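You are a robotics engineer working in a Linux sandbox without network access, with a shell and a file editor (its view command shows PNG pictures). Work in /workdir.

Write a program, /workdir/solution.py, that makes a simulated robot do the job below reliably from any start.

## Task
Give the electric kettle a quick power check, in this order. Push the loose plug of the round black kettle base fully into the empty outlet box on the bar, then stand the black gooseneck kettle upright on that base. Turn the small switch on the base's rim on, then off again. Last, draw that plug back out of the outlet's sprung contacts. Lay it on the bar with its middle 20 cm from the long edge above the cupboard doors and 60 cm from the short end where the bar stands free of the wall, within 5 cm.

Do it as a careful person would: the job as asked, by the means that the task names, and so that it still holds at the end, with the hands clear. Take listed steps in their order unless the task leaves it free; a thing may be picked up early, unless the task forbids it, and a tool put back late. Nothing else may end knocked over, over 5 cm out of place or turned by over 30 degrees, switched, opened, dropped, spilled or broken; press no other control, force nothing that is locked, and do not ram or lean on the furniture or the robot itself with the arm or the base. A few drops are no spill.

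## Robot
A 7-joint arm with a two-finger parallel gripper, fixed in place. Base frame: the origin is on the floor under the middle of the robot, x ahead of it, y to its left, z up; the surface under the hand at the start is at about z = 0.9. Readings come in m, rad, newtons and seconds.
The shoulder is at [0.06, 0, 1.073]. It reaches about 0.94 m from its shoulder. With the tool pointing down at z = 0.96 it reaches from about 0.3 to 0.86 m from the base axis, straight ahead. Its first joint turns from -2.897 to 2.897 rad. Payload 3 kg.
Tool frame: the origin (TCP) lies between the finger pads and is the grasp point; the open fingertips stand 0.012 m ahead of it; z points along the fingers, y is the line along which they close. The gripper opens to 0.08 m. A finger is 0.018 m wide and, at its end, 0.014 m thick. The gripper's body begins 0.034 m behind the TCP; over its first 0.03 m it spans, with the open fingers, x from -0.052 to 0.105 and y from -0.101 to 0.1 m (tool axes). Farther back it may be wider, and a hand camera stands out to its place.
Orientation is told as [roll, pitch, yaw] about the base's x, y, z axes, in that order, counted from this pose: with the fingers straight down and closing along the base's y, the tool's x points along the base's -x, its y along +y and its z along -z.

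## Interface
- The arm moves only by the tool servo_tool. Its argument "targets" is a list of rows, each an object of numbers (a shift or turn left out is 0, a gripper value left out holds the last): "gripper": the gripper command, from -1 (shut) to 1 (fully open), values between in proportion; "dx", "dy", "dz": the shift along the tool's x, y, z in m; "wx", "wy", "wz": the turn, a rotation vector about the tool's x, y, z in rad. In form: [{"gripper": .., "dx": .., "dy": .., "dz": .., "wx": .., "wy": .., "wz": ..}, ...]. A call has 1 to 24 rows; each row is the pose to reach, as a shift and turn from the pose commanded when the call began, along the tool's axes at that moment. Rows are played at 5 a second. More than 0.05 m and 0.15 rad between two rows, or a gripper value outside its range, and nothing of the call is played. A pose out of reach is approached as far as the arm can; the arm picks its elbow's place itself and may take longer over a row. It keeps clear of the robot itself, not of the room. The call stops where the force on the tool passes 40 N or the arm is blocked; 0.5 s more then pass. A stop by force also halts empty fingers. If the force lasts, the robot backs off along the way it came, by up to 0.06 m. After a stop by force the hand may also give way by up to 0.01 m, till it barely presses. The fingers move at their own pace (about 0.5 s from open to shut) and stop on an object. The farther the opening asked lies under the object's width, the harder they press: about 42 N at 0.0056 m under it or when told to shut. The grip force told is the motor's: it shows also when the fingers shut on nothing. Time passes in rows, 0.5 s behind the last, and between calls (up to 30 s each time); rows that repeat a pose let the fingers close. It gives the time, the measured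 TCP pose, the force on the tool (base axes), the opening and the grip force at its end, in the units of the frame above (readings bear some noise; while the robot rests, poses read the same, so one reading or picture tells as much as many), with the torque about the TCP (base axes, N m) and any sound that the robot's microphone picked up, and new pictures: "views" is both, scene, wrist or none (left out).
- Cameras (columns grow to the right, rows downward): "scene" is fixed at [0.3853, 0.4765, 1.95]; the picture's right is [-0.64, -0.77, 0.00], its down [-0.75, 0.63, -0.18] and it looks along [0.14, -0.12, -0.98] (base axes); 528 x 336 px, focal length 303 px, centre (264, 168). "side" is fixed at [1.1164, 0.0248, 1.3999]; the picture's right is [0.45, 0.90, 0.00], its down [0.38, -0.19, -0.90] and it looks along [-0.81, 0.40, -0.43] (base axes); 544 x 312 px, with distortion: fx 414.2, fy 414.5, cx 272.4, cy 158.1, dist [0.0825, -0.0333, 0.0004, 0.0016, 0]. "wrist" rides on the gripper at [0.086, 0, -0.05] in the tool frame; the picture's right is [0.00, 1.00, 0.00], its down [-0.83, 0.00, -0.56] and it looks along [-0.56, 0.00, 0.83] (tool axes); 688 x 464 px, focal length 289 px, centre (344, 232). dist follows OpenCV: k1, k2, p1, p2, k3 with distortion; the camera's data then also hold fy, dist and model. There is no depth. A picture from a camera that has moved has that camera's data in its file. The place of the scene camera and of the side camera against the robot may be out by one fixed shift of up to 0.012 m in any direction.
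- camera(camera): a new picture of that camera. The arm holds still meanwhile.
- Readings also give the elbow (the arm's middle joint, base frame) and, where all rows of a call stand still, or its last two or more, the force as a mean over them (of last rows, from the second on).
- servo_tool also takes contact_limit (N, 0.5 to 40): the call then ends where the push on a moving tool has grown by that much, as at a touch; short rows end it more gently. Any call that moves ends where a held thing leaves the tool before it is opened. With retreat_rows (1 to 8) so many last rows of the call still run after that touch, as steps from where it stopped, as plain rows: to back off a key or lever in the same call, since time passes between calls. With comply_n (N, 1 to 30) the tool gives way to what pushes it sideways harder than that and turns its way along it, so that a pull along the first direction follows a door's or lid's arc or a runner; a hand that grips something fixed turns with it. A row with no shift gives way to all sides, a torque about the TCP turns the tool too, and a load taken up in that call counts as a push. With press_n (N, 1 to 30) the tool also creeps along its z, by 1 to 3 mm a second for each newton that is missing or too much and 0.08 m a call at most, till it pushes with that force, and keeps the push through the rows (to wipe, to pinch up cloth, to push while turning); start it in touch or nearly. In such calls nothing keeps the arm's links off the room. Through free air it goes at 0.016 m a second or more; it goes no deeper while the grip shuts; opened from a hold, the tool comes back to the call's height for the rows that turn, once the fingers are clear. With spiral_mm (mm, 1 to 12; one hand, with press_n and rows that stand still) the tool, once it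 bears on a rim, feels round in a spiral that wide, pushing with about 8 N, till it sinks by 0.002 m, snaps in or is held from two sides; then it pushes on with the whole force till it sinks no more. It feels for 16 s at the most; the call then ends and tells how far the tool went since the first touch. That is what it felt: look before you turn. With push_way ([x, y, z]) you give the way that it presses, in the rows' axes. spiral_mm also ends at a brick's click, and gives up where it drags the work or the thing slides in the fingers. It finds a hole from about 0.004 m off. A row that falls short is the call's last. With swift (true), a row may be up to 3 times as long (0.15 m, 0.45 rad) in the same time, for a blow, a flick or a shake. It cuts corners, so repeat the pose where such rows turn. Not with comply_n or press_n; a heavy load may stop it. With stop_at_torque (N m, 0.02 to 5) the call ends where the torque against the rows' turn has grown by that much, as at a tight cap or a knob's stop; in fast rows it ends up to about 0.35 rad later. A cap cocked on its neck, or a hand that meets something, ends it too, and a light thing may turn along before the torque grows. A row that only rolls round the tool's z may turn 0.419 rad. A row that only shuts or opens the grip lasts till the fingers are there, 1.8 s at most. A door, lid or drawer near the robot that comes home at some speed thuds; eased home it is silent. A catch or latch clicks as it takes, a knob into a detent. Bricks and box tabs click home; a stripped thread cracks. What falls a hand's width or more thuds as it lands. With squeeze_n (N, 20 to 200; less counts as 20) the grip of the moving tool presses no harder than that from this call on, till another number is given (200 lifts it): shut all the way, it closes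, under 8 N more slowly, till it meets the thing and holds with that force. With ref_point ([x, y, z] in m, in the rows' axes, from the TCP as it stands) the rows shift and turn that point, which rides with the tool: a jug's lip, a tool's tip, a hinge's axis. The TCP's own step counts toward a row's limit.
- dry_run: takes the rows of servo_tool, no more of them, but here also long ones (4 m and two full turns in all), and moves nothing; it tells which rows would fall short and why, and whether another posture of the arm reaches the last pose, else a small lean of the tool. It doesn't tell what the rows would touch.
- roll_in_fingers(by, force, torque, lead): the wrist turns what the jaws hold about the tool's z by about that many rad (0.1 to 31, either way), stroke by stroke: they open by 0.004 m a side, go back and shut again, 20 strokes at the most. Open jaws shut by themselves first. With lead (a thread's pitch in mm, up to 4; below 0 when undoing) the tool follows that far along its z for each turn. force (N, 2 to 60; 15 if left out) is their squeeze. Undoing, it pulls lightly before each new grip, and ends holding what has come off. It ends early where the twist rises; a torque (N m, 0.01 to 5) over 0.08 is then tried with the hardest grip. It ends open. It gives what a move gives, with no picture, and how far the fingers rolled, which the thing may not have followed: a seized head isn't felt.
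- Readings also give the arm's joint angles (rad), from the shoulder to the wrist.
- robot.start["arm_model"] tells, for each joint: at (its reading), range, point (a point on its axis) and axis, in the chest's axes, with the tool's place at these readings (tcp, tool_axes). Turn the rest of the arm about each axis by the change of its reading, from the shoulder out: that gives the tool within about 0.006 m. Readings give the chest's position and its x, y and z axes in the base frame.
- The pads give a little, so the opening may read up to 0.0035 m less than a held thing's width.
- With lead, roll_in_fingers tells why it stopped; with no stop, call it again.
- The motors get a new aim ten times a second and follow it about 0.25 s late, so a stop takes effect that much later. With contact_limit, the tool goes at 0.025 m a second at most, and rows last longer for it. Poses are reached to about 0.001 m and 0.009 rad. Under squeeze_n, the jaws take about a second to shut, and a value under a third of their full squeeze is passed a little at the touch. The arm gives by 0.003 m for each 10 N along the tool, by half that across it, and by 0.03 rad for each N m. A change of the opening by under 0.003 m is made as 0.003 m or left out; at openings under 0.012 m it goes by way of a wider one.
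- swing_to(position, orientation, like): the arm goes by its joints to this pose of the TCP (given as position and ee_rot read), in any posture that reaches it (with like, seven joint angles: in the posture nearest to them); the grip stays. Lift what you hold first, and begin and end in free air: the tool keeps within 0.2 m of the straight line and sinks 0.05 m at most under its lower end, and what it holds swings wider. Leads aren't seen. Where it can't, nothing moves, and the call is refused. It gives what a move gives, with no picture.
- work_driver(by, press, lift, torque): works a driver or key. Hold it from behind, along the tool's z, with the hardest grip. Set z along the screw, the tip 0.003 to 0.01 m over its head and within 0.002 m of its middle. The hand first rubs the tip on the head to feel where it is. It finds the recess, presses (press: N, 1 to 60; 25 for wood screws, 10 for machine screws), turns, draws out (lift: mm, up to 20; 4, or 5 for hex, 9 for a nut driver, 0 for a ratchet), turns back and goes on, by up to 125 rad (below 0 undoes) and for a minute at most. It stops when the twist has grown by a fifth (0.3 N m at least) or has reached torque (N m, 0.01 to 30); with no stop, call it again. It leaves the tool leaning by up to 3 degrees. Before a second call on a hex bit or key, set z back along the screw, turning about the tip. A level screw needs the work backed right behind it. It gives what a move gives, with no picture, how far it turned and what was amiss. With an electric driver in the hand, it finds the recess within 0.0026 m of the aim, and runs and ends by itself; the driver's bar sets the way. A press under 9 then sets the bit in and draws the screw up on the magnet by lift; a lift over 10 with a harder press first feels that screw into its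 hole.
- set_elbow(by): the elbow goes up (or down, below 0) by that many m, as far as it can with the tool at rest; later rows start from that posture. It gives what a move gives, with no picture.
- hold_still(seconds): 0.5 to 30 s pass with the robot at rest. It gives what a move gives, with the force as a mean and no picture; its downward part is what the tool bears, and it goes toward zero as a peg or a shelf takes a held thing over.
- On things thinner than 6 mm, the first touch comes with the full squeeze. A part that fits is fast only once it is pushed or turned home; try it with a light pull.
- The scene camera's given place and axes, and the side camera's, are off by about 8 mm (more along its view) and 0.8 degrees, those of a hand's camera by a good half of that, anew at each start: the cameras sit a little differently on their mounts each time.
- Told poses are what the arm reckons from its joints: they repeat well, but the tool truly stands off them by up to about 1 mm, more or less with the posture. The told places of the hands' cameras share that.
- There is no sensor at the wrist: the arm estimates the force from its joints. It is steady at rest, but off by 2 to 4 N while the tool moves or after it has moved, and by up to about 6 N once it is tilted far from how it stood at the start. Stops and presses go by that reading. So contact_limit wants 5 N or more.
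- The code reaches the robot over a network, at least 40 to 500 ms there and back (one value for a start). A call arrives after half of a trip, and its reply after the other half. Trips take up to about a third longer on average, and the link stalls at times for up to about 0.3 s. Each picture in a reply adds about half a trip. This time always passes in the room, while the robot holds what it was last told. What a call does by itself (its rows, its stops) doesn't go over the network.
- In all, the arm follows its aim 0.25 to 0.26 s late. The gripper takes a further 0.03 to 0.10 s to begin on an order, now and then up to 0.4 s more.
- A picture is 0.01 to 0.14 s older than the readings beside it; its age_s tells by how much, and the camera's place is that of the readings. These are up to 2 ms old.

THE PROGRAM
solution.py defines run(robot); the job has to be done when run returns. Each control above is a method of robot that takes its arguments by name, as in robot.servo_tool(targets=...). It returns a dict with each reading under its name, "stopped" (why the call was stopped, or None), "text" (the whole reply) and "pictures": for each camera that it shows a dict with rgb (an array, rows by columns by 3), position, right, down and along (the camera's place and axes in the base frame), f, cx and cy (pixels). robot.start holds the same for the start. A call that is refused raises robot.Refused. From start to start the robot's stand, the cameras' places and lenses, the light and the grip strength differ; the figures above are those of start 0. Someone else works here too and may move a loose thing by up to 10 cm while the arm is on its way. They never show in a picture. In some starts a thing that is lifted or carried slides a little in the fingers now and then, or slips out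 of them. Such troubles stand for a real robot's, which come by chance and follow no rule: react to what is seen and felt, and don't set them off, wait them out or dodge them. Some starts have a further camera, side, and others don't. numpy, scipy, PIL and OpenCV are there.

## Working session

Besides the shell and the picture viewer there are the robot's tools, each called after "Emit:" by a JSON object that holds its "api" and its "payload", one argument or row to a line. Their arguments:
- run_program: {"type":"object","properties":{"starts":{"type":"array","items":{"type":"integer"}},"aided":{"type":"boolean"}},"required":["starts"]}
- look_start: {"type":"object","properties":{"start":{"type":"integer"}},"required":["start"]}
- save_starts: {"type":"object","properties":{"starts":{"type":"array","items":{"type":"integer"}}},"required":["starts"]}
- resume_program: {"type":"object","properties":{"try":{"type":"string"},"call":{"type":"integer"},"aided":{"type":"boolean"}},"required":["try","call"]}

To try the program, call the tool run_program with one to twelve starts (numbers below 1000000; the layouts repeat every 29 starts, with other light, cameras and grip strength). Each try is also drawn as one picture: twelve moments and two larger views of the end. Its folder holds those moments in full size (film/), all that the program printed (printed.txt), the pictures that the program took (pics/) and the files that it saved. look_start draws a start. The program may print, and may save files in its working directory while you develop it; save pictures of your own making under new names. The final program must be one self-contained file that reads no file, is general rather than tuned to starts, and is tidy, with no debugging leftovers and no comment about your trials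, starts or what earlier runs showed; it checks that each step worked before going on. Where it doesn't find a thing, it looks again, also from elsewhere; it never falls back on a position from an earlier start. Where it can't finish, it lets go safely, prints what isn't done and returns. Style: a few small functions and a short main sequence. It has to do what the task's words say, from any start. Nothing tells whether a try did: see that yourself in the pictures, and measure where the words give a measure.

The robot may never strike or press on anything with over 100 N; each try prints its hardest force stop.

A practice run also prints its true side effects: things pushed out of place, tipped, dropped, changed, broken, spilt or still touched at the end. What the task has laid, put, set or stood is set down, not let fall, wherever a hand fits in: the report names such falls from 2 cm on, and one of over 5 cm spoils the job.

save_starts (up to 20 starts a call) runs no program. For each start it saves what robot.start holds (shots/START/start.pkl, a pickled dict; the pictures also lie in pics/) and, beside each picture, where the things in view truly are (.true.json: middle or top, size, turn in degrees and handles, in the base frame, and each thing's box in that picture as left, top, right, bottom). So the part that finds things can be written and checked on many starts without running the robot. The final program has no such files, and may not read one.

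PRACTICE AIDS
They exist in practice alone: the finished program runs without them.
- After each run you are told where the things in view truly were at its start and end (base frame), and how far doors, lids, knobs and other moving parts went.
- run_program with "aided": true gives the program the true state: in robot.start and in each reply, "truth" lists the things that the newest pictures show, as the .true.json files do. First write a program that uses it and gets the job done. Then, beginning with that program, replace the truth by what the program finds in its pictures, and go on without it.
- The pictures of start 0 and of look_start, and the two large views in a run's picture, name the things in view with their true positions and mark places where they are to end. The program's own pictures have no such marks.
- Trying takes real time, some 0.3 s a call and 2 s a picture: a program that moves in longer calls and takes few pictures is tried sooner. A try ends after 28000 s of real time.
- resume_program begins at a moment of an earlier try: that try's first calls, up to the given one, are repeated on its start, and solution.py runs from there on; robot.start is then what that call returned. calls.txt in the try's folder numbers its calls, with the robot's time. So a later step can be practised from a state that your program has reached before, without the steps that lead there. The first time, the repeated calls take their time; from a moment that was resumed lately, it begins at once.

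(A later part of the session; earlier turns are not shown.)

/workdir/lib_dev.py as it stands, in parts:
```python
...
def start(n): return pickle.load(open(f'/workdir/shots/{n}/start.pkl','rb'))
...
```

View /tmp/m_scene0.png

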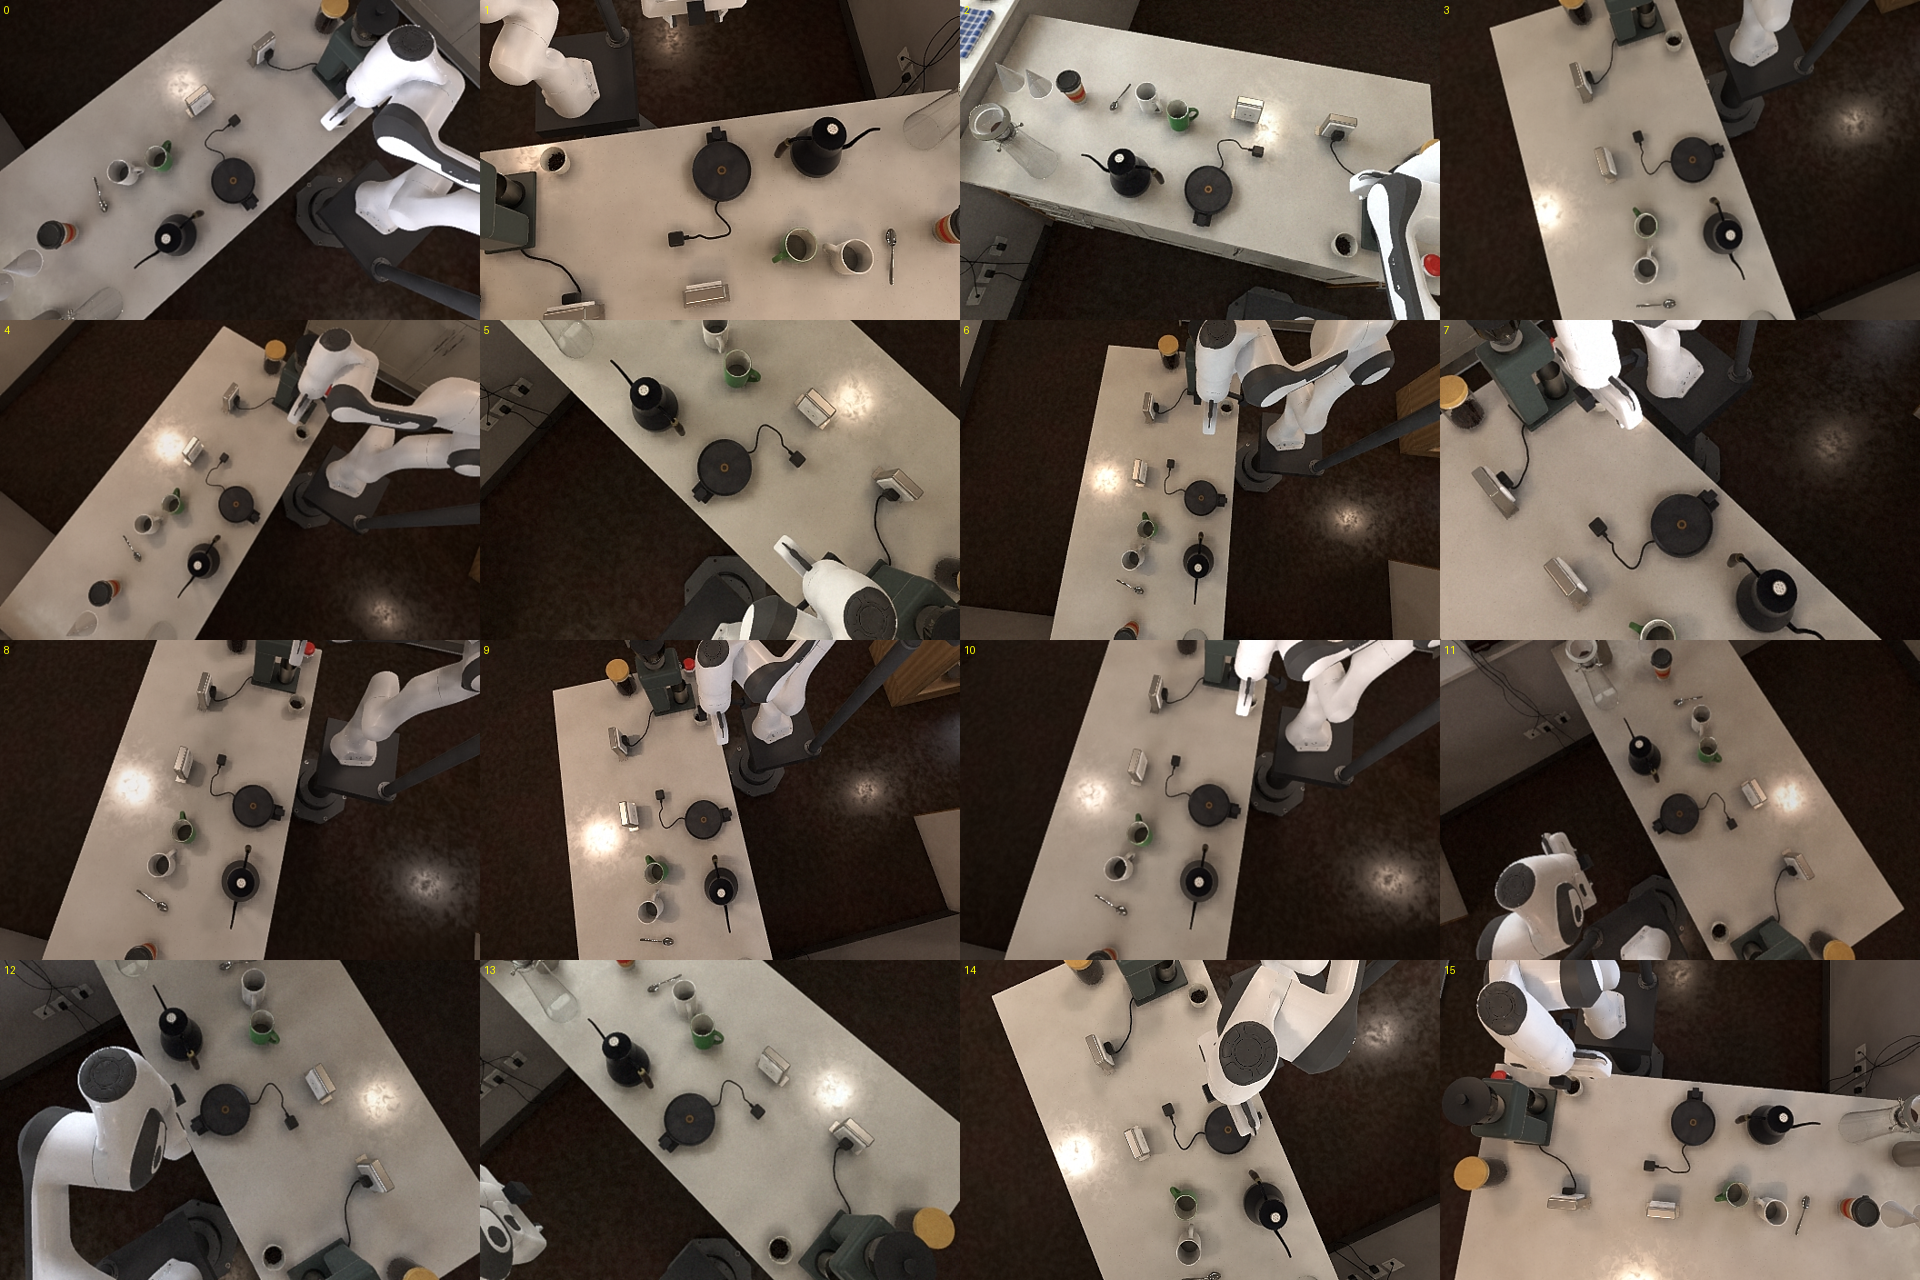

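View /tmp/m_wrist0.png

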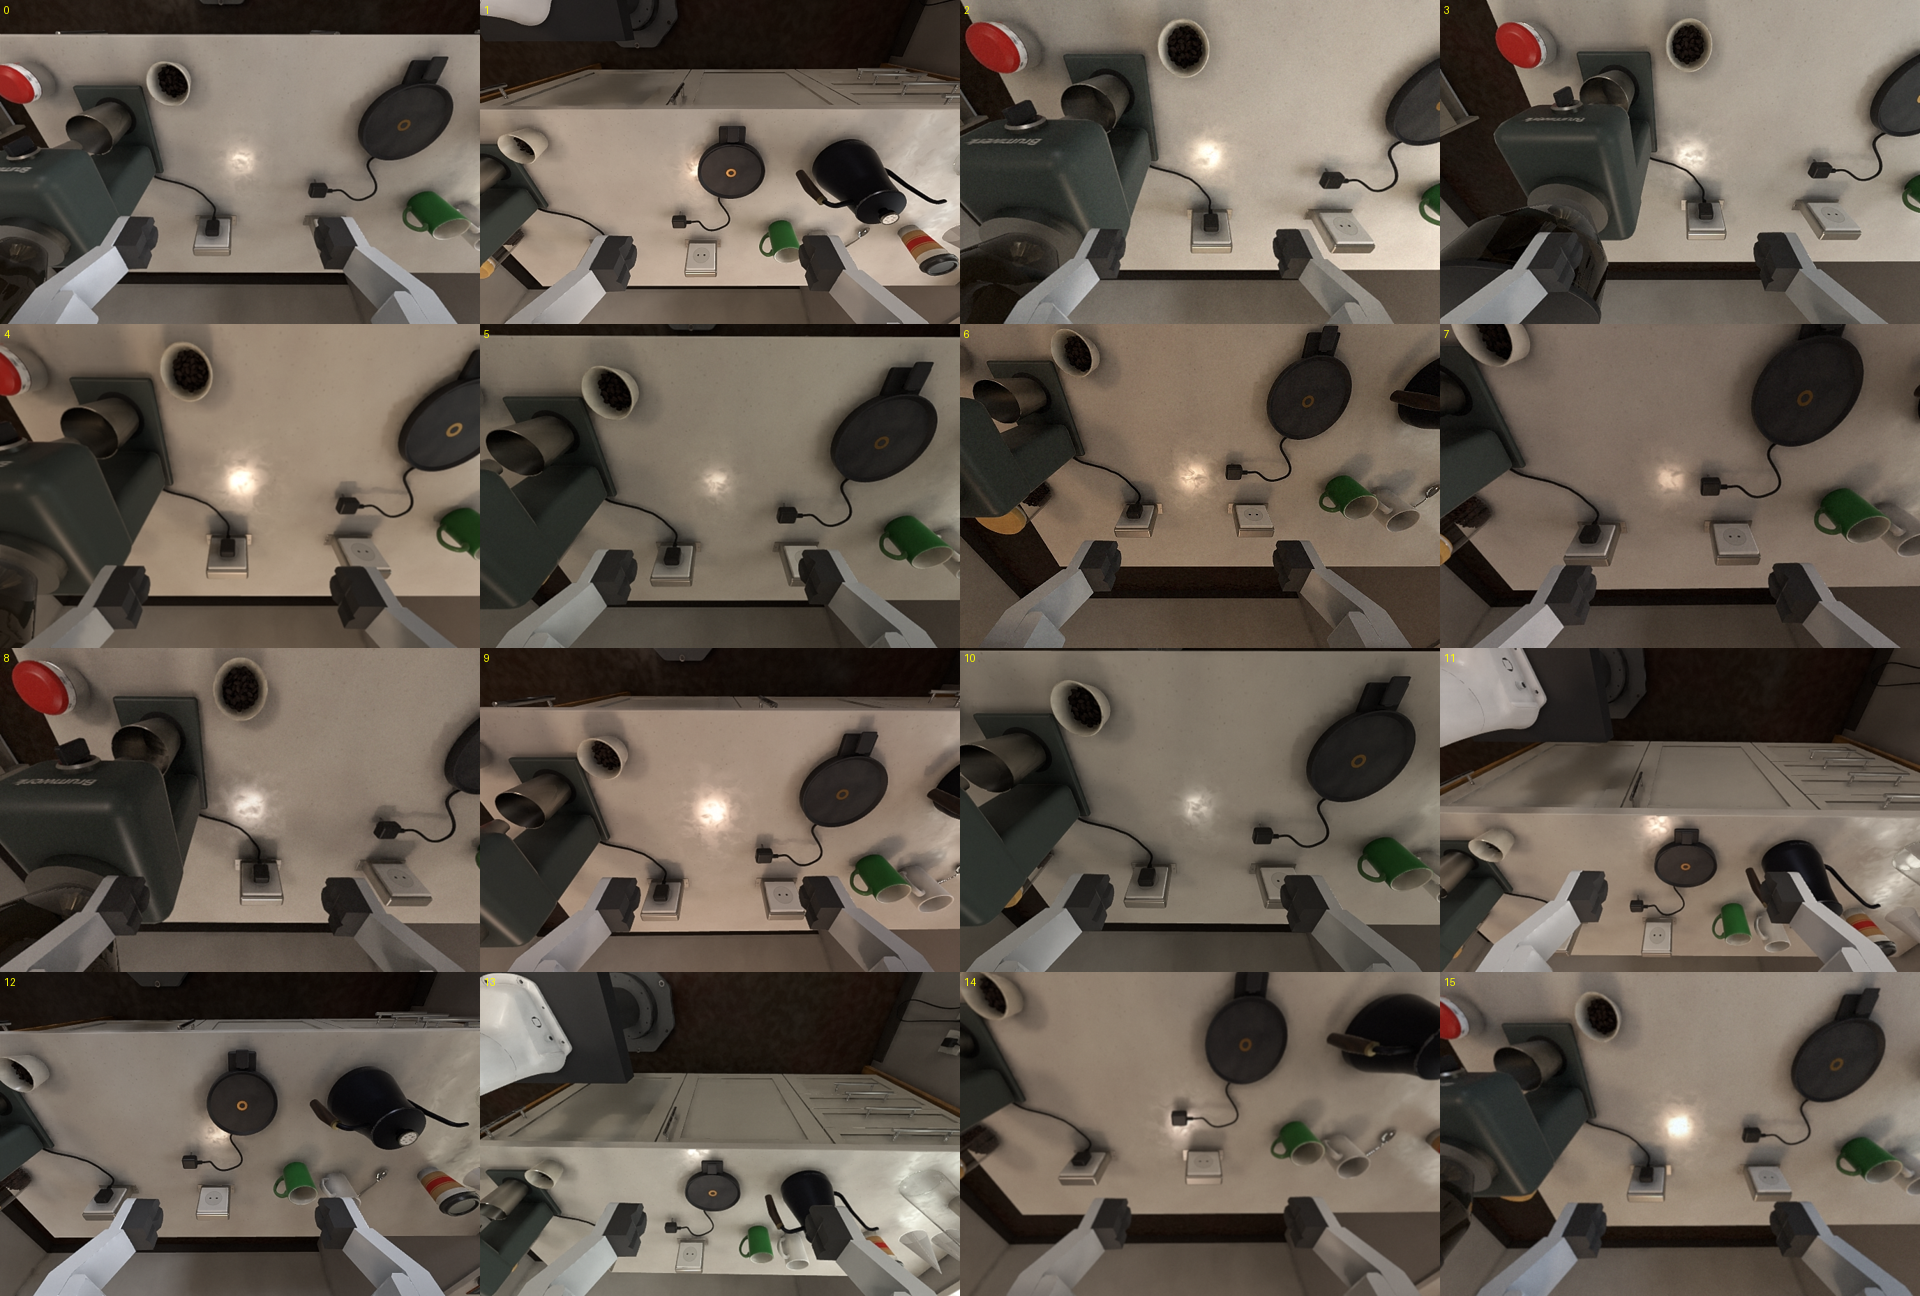

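```bash
cd /workdir; cat > base_dev.py <<'E'
import numpy as np, cv2
from scipy.spatial.transform import Rotation as Rot
DOWN = np.diag([-1.0, 1.0, -1.0])
def rot(roll=0.0, pitch=0.0, yaw=0.0):
    return Rot.from_euler('xyz', [roll, pitch, yaw]).as_matrix() @ DOWN
class Arm:
    def __init__(s, robot):
        s.robot = robot; s.last = robot.start
        s.p = np.array(s.last['position']); s.R = rot(*s.last['ee_rot'])
    def sync(s):
        s.p = np.array(s.last['position']); s.R = rot(*s.last['ee_rot'])
    def go(s, p=None, R=None, grip=None, step=0.04, turn=0.13, hold=0, **kw):
        p = s.p if p is None else np.array(p, float); R = s.R if R is None else R
        while True:
            d = s.R.T @ (p - s.p); w = Rot.from_matrix(s.R.T @ R).as_rotvec()
            n = max(1, int(np.ceil(max(np.linalg.norm(d)/step, np.linalg.norm(w)/turn))))
            m = min(n, 24 - hold)
            fr = [(i+1)/n for i in range(m)]; fr += [fr[-1]]*hold
            rows = [dict(zip(('dx','dy','dz','wx','wy','wz'), map(float, np.r_[d*f, w*f]))) for f in fr]
            if grip is not None:
                for r in rows: r['gripper'] = grip
            k = dict(kw)
            if m < n: k.pop('views', None)
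            s.last = s.robot.servo_tool(targets=rows, **k)
            s.p = s.p + s.R @ d*fr[-1]; s.R = s.R @ Rot.from_rotvec(w*fr[-1]).as_matrix()
            if s.last['stopped']:
                print('STOPPED', s.last['stopped']); s.sync(); break
            if m == n: break
        return s.last
def show(tag, r):
    print(tag, 't', r.get('time'), 'p', r['position'], 'rot', r['ee_rot'], 'F', r['force'], 'T', r.get('ft_torque'), 'gap', r['finger_gap'], r['grip_force'], 'q', r['joint angles'], {k:v for k,v in r.items() if 'sound' in k})
E
cat base_dev.py > solution.py; cat >> solution.py <<'E'
def run(robot):
    a = Arm(robot)
    T = {t['name']: t for t in robot.start['truth']}
    plug = np.array(T['kettle base plug']['centre']); sock = np.array(T['socket']['centre'])
    base = np.array(T["kettle's base"]['top'])
    r = a.go([a.p[0], 0.3, 1.25], rot(), hold=1, views='wrist'); print(r['text'])
    r = a.go(plug + [0,0,0.15], rot(), hold=1, views='wrist'); show('a', r)
    r = a.go(plug + [0,0,0.05], rot(), hold=1, views='wrist'); show('b', r)
    r = a.go(plug + [-0.01,0,0.05], rot(0,-0.5,0), hold=1, views='wrist'); show('b', r)
    r = a.go(plug + [0,0,0.15], rot(), hold=1)
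    r = a.go(plug + [0,-0.02,0.06], rot(0,0,np.pi/2), hold=1, views='wrist'); show('c', r)
    r = a.go(plug + [0,-0.06,0.03], rot(0,-0.6,np.pi/2), hold=1, views='wrist'); show('c', r)
    r = a.go(plug + [0,0,0.15], rot(), hold=1)
    r = a.go(sock + [-0.06,0,0.02], rot(0,-0.6,0), hold=1, views='wrist'); show('d', r)
    r = a.go(plug + [0,0,0.15], rot(), hold=1)
    r = a.go(base + [-0.1,0,0.15], rot(), hold=1, views='wrist'); show('e', r)
    r = a.go(base + [-0.1,0,0.05], rot(), hold=1, views='wrist'); show('e', r)
    r = a.go(base + [-0.1,-0.02,0.05], rot(0,0,np.pi/2), hold=1, views='wrist'); show('e', r)
    r = a.go(base + [-0.11,-0.06,0.03], rot(0,-0.6,np.pi/2), hold=1, views='wrist'); show('e', r)
    r = a.go(base + [0,0.1,0.2], rot(0,0,np.pi/2), hold=1, views='wrist'); show('f', r)
    r = a.go(base + [0,0.08,0.1], rot(0,-0.7,np.pi/2), hold=1, views='wrist'); show('f', r)
    r = a.go(base + [0,0.0,0.25], rot(0,0,0), hold=1)
    r = a.go(base + [-0.15,0.2,0.2], rot(0,0,0), hold=1, views='wrist'); show('g', r)
    r = a.go(base + [-0.15,0.22,0.1], rot(0,-0.7,0), hold=1, views='wrist'); show('g', r)
E
```

```text
(no output)
```

Emit:
{"api": "run_program", "payload": {
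  "starts": [0],
  "aided": true
}}

```text
start 0: the program ran to its end; ended at 46 s after 19 calls; force stops 0; side effects: none; picture: runs/004_start0/film.png
truly, at the start (base frame, m): kettle base plug middle [0.65, 0.28, 0.921], turned 180.0 degrees; socket middle [0.776, 0.34, 0.962], turned -90.0 degrees; gooseneck kettle middle [0.47, 0.707, 0.975], turned 90.0 degrees; kettle's base top [0.485, 0.425, 0.918], turned 90.0 degrees; kettle switch middle [0.377, 0.425, 0.925], turned to -0.0 degrees (shut 0.0, open 14.0); hopper lid middle [0.535, -0.16, 1.256], turned 90.0 degrees; grinder switch middle [0.438, -0.16, 1.102], turned to 0.0 degrees (shut 0.0, open 60.0); dosing cup middle [0.4, -0.03, 0.925], turned 90.0 degrees; burr grinder middle [0.513, -0.16, 1.074], turned 90.0 degrees; steel grounds cup middle [0.47, -0.16, 0.957], turned 90.0 degrees
truly, at the end (base frame, m): kettle base plug middle [0.65, 0.28, 0.921], turned 180.0 degrees; socket middle [0.776, 0.34, 0.962], turned -90.0 degrees; gooseneck kettle middle [0.47, 0.707, 0.975], turned 90.0 degrees; kettle's base top [0.485, 0.425, 0.918], turned 90.0 degrees; kettle switch middle [0.377, 0.425, 0.925], turned to -0.0 degrees (shut 0.0, open 14.0); kettle lid middle [0.47, 0.7, 1.059], turned 90.0 degrees; kettle base middle [0.467, 0.425, 0.912], turned 90.0 degrees; mug middle [0.72, 0.57, 0.947], turned -70.0 degrees; glass carafe middle [0.45, 1.035, 1.017], turned 28.0 degrees; kettle base cord middle [0.635, 0.384, 0.928]; steel dripper middle [0.448, 1.036, 1.163], turned 90.0 degrees; paper filter middle [0.45, 1.034, 1.154], turned 90.0 degrees; mug middle [0.75, 0.7, 0.947], turned -120.0 degrees
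truly, parts that move: kettle switch turns from 0 (shut) to 14 (open) degrees: -0 at the start, -0 to -0 on the way, -0 at the end; grinder switch turns from 0 (shut) to 60 (open) degrees: 0 at the start, 0 to 0 on the way, 0 at the end
9]
chest axes: [[1.0, 0.0001, 0.0], [-0.0001, 1.0, 0.0], [0.0, 0.0, 1.0]]
a t 4.8 p [0.6499, 0.2805, 1.0709] rot [0.0, 0.002, -0.002] F [-1.5, 0.4, -0.6] T [0.15, 0.03, -0.05] gap 0.0801 0.1 q [0.171, 0.339, 0.316, 1.63, -0.11, 1.192, 0.513] {}
b t 6.3 p [0.6504, 0.2804, 0.9709] rot [0.0, 0.002, -0.002] F [-0.4, -0.1, 0.0] T [0.13, -0.04, 0.02] gap 0.0801 0.0 q [0.183, 0.433, 0.293, 1.758, -0.147, 0.976, 0.538] {}
b t 8.2 p [0.6401, 0.2807, 0.9713] rot [0.003, -0.499, -0.005] F [-0.7, 1.1, -0.2] T [-0.05, 0.01, -0.02] gap 0.0801 0.1 q [0.354, 0.271, 0.087, 2.121, -0.674, 0.367, 1.026] {}
c t 13.6 p [0.6498, 0.2606, 0.9811] rot [0.003, 0.0, 1.569] F [0.3, -1.1, 1.2] T [0.31, 0.06, 0.12] gap 0.0801 0.1 q [0.023, 0.414, 0.442, 1.785, -0.206, 0.991, -1.023] {}
c t 15.6 p [0.65, 0.2203, 0.9513] rot [-0.003, -0.599, 1.573] F [1.0, -1.4, -1.8] T [0.5, 0.17, 0.09] gap 0.0801 0.1 q [-0.443, 0.452, 0.747, 2.012, 0.447, 0.689, -1.677] {}
d t 21.1 p [0.7158, 0.3408, 0.9823] rot [-0.002, -0.596, -0.002] F [-1.4, 0.6, -0.7] T [0.03, -0.12, 0.04] gap 0.0801 0.0 q [0.422, 0.492, 0.068, 1.773, -0.747, 0.44, 1.091] {}
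e t 25.7 p [0.3847, 0.425, 1.0688] rot [0.002, 0.0, -0.002] F [0.4, -0.6, 0.4] T [0.22, 0.12, -0.03] gap 0.0801 0.0 q [0.382, -0.04, 0.531, 2.117, 0.026, 1.058, 0.902] {}
e t 27.3 p [0.3845, 0.4259, 0.9689] rot [0.002, 0.002, -0.004] F [0.3, -1.6, 0.0] T [0.18, 0.17, 0.01] gap 0.0801 0.1 q [0.394, 0.108, 0.529, 2.236, -0.072, 0.813, 0.974] {}
e t 30.9 p [0.385, 0.405, 0.9679] rot [0.002, 0.0, 1.574] F [-0.5, 0.7, 0.2] T [0.01, 0.23, -0.05] gap 0.0801 0.2 q [0.304, 0.063, 0.593, 2.292, -0.049, 0.799, -0.644] {}
e t 32.9 p [0.3744, 0.3655, 0.9486] rot [-0.002, -0.604, 1.573] F [0.2, 0.0, -1.7] T [0.3, 0.06, 0.1] gap 0.0801 0.1 q [0.358, -0.082, 0.497, 2.585, 1.264, 0.436, -1.838] {}
f t 35.3 p [0.4855, 0.5255, 1.1184] rot [0.0, 0.0, 1.569] F [0.8, -0.9, -0.1] T [0.17, 0.03, -0.02] gap 0.0801 0.1 q [0.494, 0.428, 0.506, 1.417, -0.206, 1.349, -0.562] {}
f t 37.5 p [0.4849, 0.5052, 1.018] rot [-0.005, -0.7, 1.574] F [0.2, -1.4, -0.8] T [0.25, 0.07, 0.1] gap 0.0801 0.0 q [0.002, 0.346, 0.883, 2.086, 0.606, 0.368, -1.307] {}
g t 43.6 p [0.3345, 0.6248, 1.1184] rot [-0.002, -0.003, 0.0] F [0.1, -1.2, 0.0] T [0.32, 0.05, -0.1] gap 0.0801 0.0 q [0.696, 0.476, 0.611, 1.375, -0.274, 1.374, 1.307] {}
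g t 45.9 p [0.3346, 0.6456, 1.0187] rot [0.007, -0.7, -0.005] F [-1.2, 0.6, -0.5] T [0.08, -0.08, 0.08] gap 0.0801 0.1 q [0.981, 0.478, 0.387, 1.669, -1.009, 1.084, 1.848] {}
```

```bash
cd /workdir; ls runs/004_start0 runs/004_start0/pics; head -30 runs/004_start0/printed.txt; cat runs/004_start0/calls.txt | cut -c1-200; cat > mont.py <<'E'
import sys
from PIL import Image, ImageDraw
out=sys.argv[1]; cols=int(sys.argv[2]); fs=sys.argv[3:]
ims=[Image.open(f).convert('RGB') for f in fs]
w=max(i.width for i in ims); h=max(i.height for i in ims)
W=Image.new('RGB',(w*cols,h*((len(ims)+cols-1)//cols)))
for k,(i,f) in enumerate(zip(ims,fs)):
    ImageDraw.Draw(i).text((4,4),'/'.join(f.split('/')[-3:]),fill=(255,255,0)); W.paste(i,((k%cols)*w,(k//cols)*h))
W.save(out)
E
f=($(ls runs/004_start0/pics/*wrist.png)); python3 mont.py /tmp/a.png 3 ${f[@]:0:9};  python3 mont.py /tmp/b.png 3 ${f[@]:9:9}
```

```text
runs/004_start0:
calls.txt
film
film.png
pics
printed.txt
solution.py

runs/004_start0/pics:
000_scene.json
000_scene.png
000_side.json
000_side.png
000_wrist.json
000_wrist.png
001_wrist.json
001_wrist.png
002_wrist.json
002_wrist.png
003_wrist.json
003_wrist.png
005_wrist.json
005_wrist.png
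007_wrist.json
007_wrist.png
009_wrist.json
009_wrist.png
012_wrist.json
012_wrist.png
014_wrist.json
014_wrist.png
016_wrist.json
016_wrist.png
017_wrist.json
017_wrist.png
019_wrist.json
019_wrist.png
020_wrist.json
020_wrist.png
021_wrist.json
021_wrist.png
024_wrist.json
024_wrist.png
026_wrist.json
026_wrist.png
time: 2.0
position: [0.4005, 0.3002, 1.2502]
ee_rot: [0.0, 0.003, -0.002]
force: [0.3, -1.3, 0.1]
ft_torque: [0.3, 0.18, -0.08]
finger_gap: 0.0801
grip_force: 0.0
joint angles: [0.243, -0.354, 0.389, 1.953, 0.133, 1.522, 0.606]
elbow: [0.016, 0.0212, 1.396]
joints allow a turn about the tool's z of: [1.571, -4.363]
chest position: [0.0002, 0.0001, 1.0729]
chest axes: [[1.0, 0.0001, 0.0], [-0.0001, 1.0, 0.0], [0.0, 0.0, 1.0]]
a t 4.8 p [0.6499, 0.2805, 1.0709] rot [0.0, 0.002, -0.002] F [-1.5, 0.4, -0.6] T [0.15, 0.03, -0.05] gap 0.0801 0.1 q [0.171, 0.339, 0.316, 1.63, -0.11, 1.192, 0.513] {}
b t 6.3 p [0.6504, 0.2804, 0.9709] rot [0.0, 0.002, -0.002] F [-0.4, -0.1, 0.0] T [0.13, -0.04, 0.02] gap 0.0801 0.0 q [0.183, 0.433, 0.293, 1.758, -0.147, 0.976, 0.538] {}
b t 8.2 p [0.6401, 0.2807, 0.9713] rot [0.003, -0.499, -0.005] F [-0.7, 1.1, -0.2] T [-0.05, 0.01, -0.02] gap 0.0801 0.1 q [0.354, 0.271, 0.087, 2.121, -0.674, 0.367, 1.026] {}
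c t 13.6 p [0.6498, 0.2606, 0.9811] rot [0.003, 0.0, 1.569] F [0.3, -1.1, 1.2] T [0.31, 0.06, 0.12] gap 0.0801 0.1 q [0.023, 0.414, 0.442, 1.785, -0.206, 0.991, -1.023] {}
c t 15.6 p [0.65, 0.2203, 0.9513] rot [-0.003, -0.599, 1.573] F [1.0, -1.4, -1.8] T [0.5, 0.17, 0.09] gap 0.0801 0.1 q [-0.443, 0.452, 0.747, 2.012, 0.447, 0.689, -1.677] {}
d t 21.1 p [0.7158, 0.3408, 0.9823] rot [-0.002, -0.596, -0.002] F [-1.4, 0.6, -0.7] T [0.03, -0.12, 0.04] gap 0.0801 0.0 q [0.422, 0.492, 0.068, 1.773, -0.747, 0.44, 1.091] {}
e t 25.7 p [0.3847, 0.425, 1.0688] rot [0.002, 0.0, -0.002] F [0.4, -0.6, 0.4] T [0.22, 0.12, -0.03] gap 0.0801 0.0 q [0.382, -0.04, 0.531, 2.117, 0.026, 1.058, 0.902] {}
e t 27.3 p [0.3845, 0.4259, 0.9689] rot [0.002, 0.002, -0.004] F [0.3, -1.6, 0.0] T [0.18, 0.17, 0.01] gap 0.0801 0.1 q [0.394, 0.108, 0.529, 2.236, -0.072, 0.813, 0.974] {}
e t 30.9 p [0.385, 0.405, 0.9679] rot [0.002, 0.0, 1.574] F [-0.5, 0.7, 0.2] T [0.01, 0.23, -0.05] gap 0.0801 0.2 q [0.304, 0.063, 0.593, 2.292, -0.049, 0.799, -0.644] {}
e t 32.9 p [0.3744, 0.3655, 0.9486] rot [-0.002, -0.604, 1.573] F [0.2, 0.0, -1.7] T [0.3, 0.06, 0.1] gap 0.0801 0.1 q [0.358, -0.082, 0.497, 2.585, 1.264, 0.436, -1.838] {}
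f t 35.3 p [0.4855, 0.5255, 1.1184] rot [0.0, 0.0, 1.569] F [0.8, -0.9, -0.1] T [0.17, 0.03, -0.02] gap 0.0801 0.1 q [0.494, 0.428, 0.506, 1.417, -0.206, 1.349, -0.562] {}
f t 37.5 p [0.4849, 0.5052, 1.018] rot [-0.005, -0.7, 1.574] F [0.2, -1.4, -0.8] T [0.25, 0.07, 0.1] gap 0.0801 0.0 q [0.002, 0.346, 0.883, 2.086, 0.606, 0.368, -1.307] {}
g t 43.6 p [0.3345, 0.6248, 1.1184] rot [-0.002, -0.003, 0.0] F [0.1, -1.2, 0.0] T [0.32, 0.05, -0.1] gap 0.0801 0.0 q [0.696, 0.476, 0.611, 1.375, -0.274, 1.374, 1.307] {}
g t 45.9 p [0.3346, 0.6456, 1.0187] rot [0.007, -0.7, -0.005] F [-1.2, 0.6, -0.5] T [0.08, -0.08, 0.08] gap 0.0801 0.1 q [0.981, 0.478, 0.387, 1.669, -1.009, 1.084, 1.848] {}
1 2.0 s servo_tool
2 4.8 s servo_tool
3 6.3 s servo_tool
4 8.2 s servo_tool
5 10.1 s servo_tool
6 13.6 s servo_tool
7 15.6 s servo_tool
8 19.2 s servo_tool
9 21.1 s servo_tool
10 23.1 s servo_tool
11 25.7 s servo_tool
12 27.3 s servo_tool
13 30.9 s servo_tool
14 32.9 s servo_tool
15 35.3 s servo_tool
16 37.5 s servo_tool
17 41.2 s servo_tool
18 43.6 s servo_tool
19 45.9 s servo_tool
```

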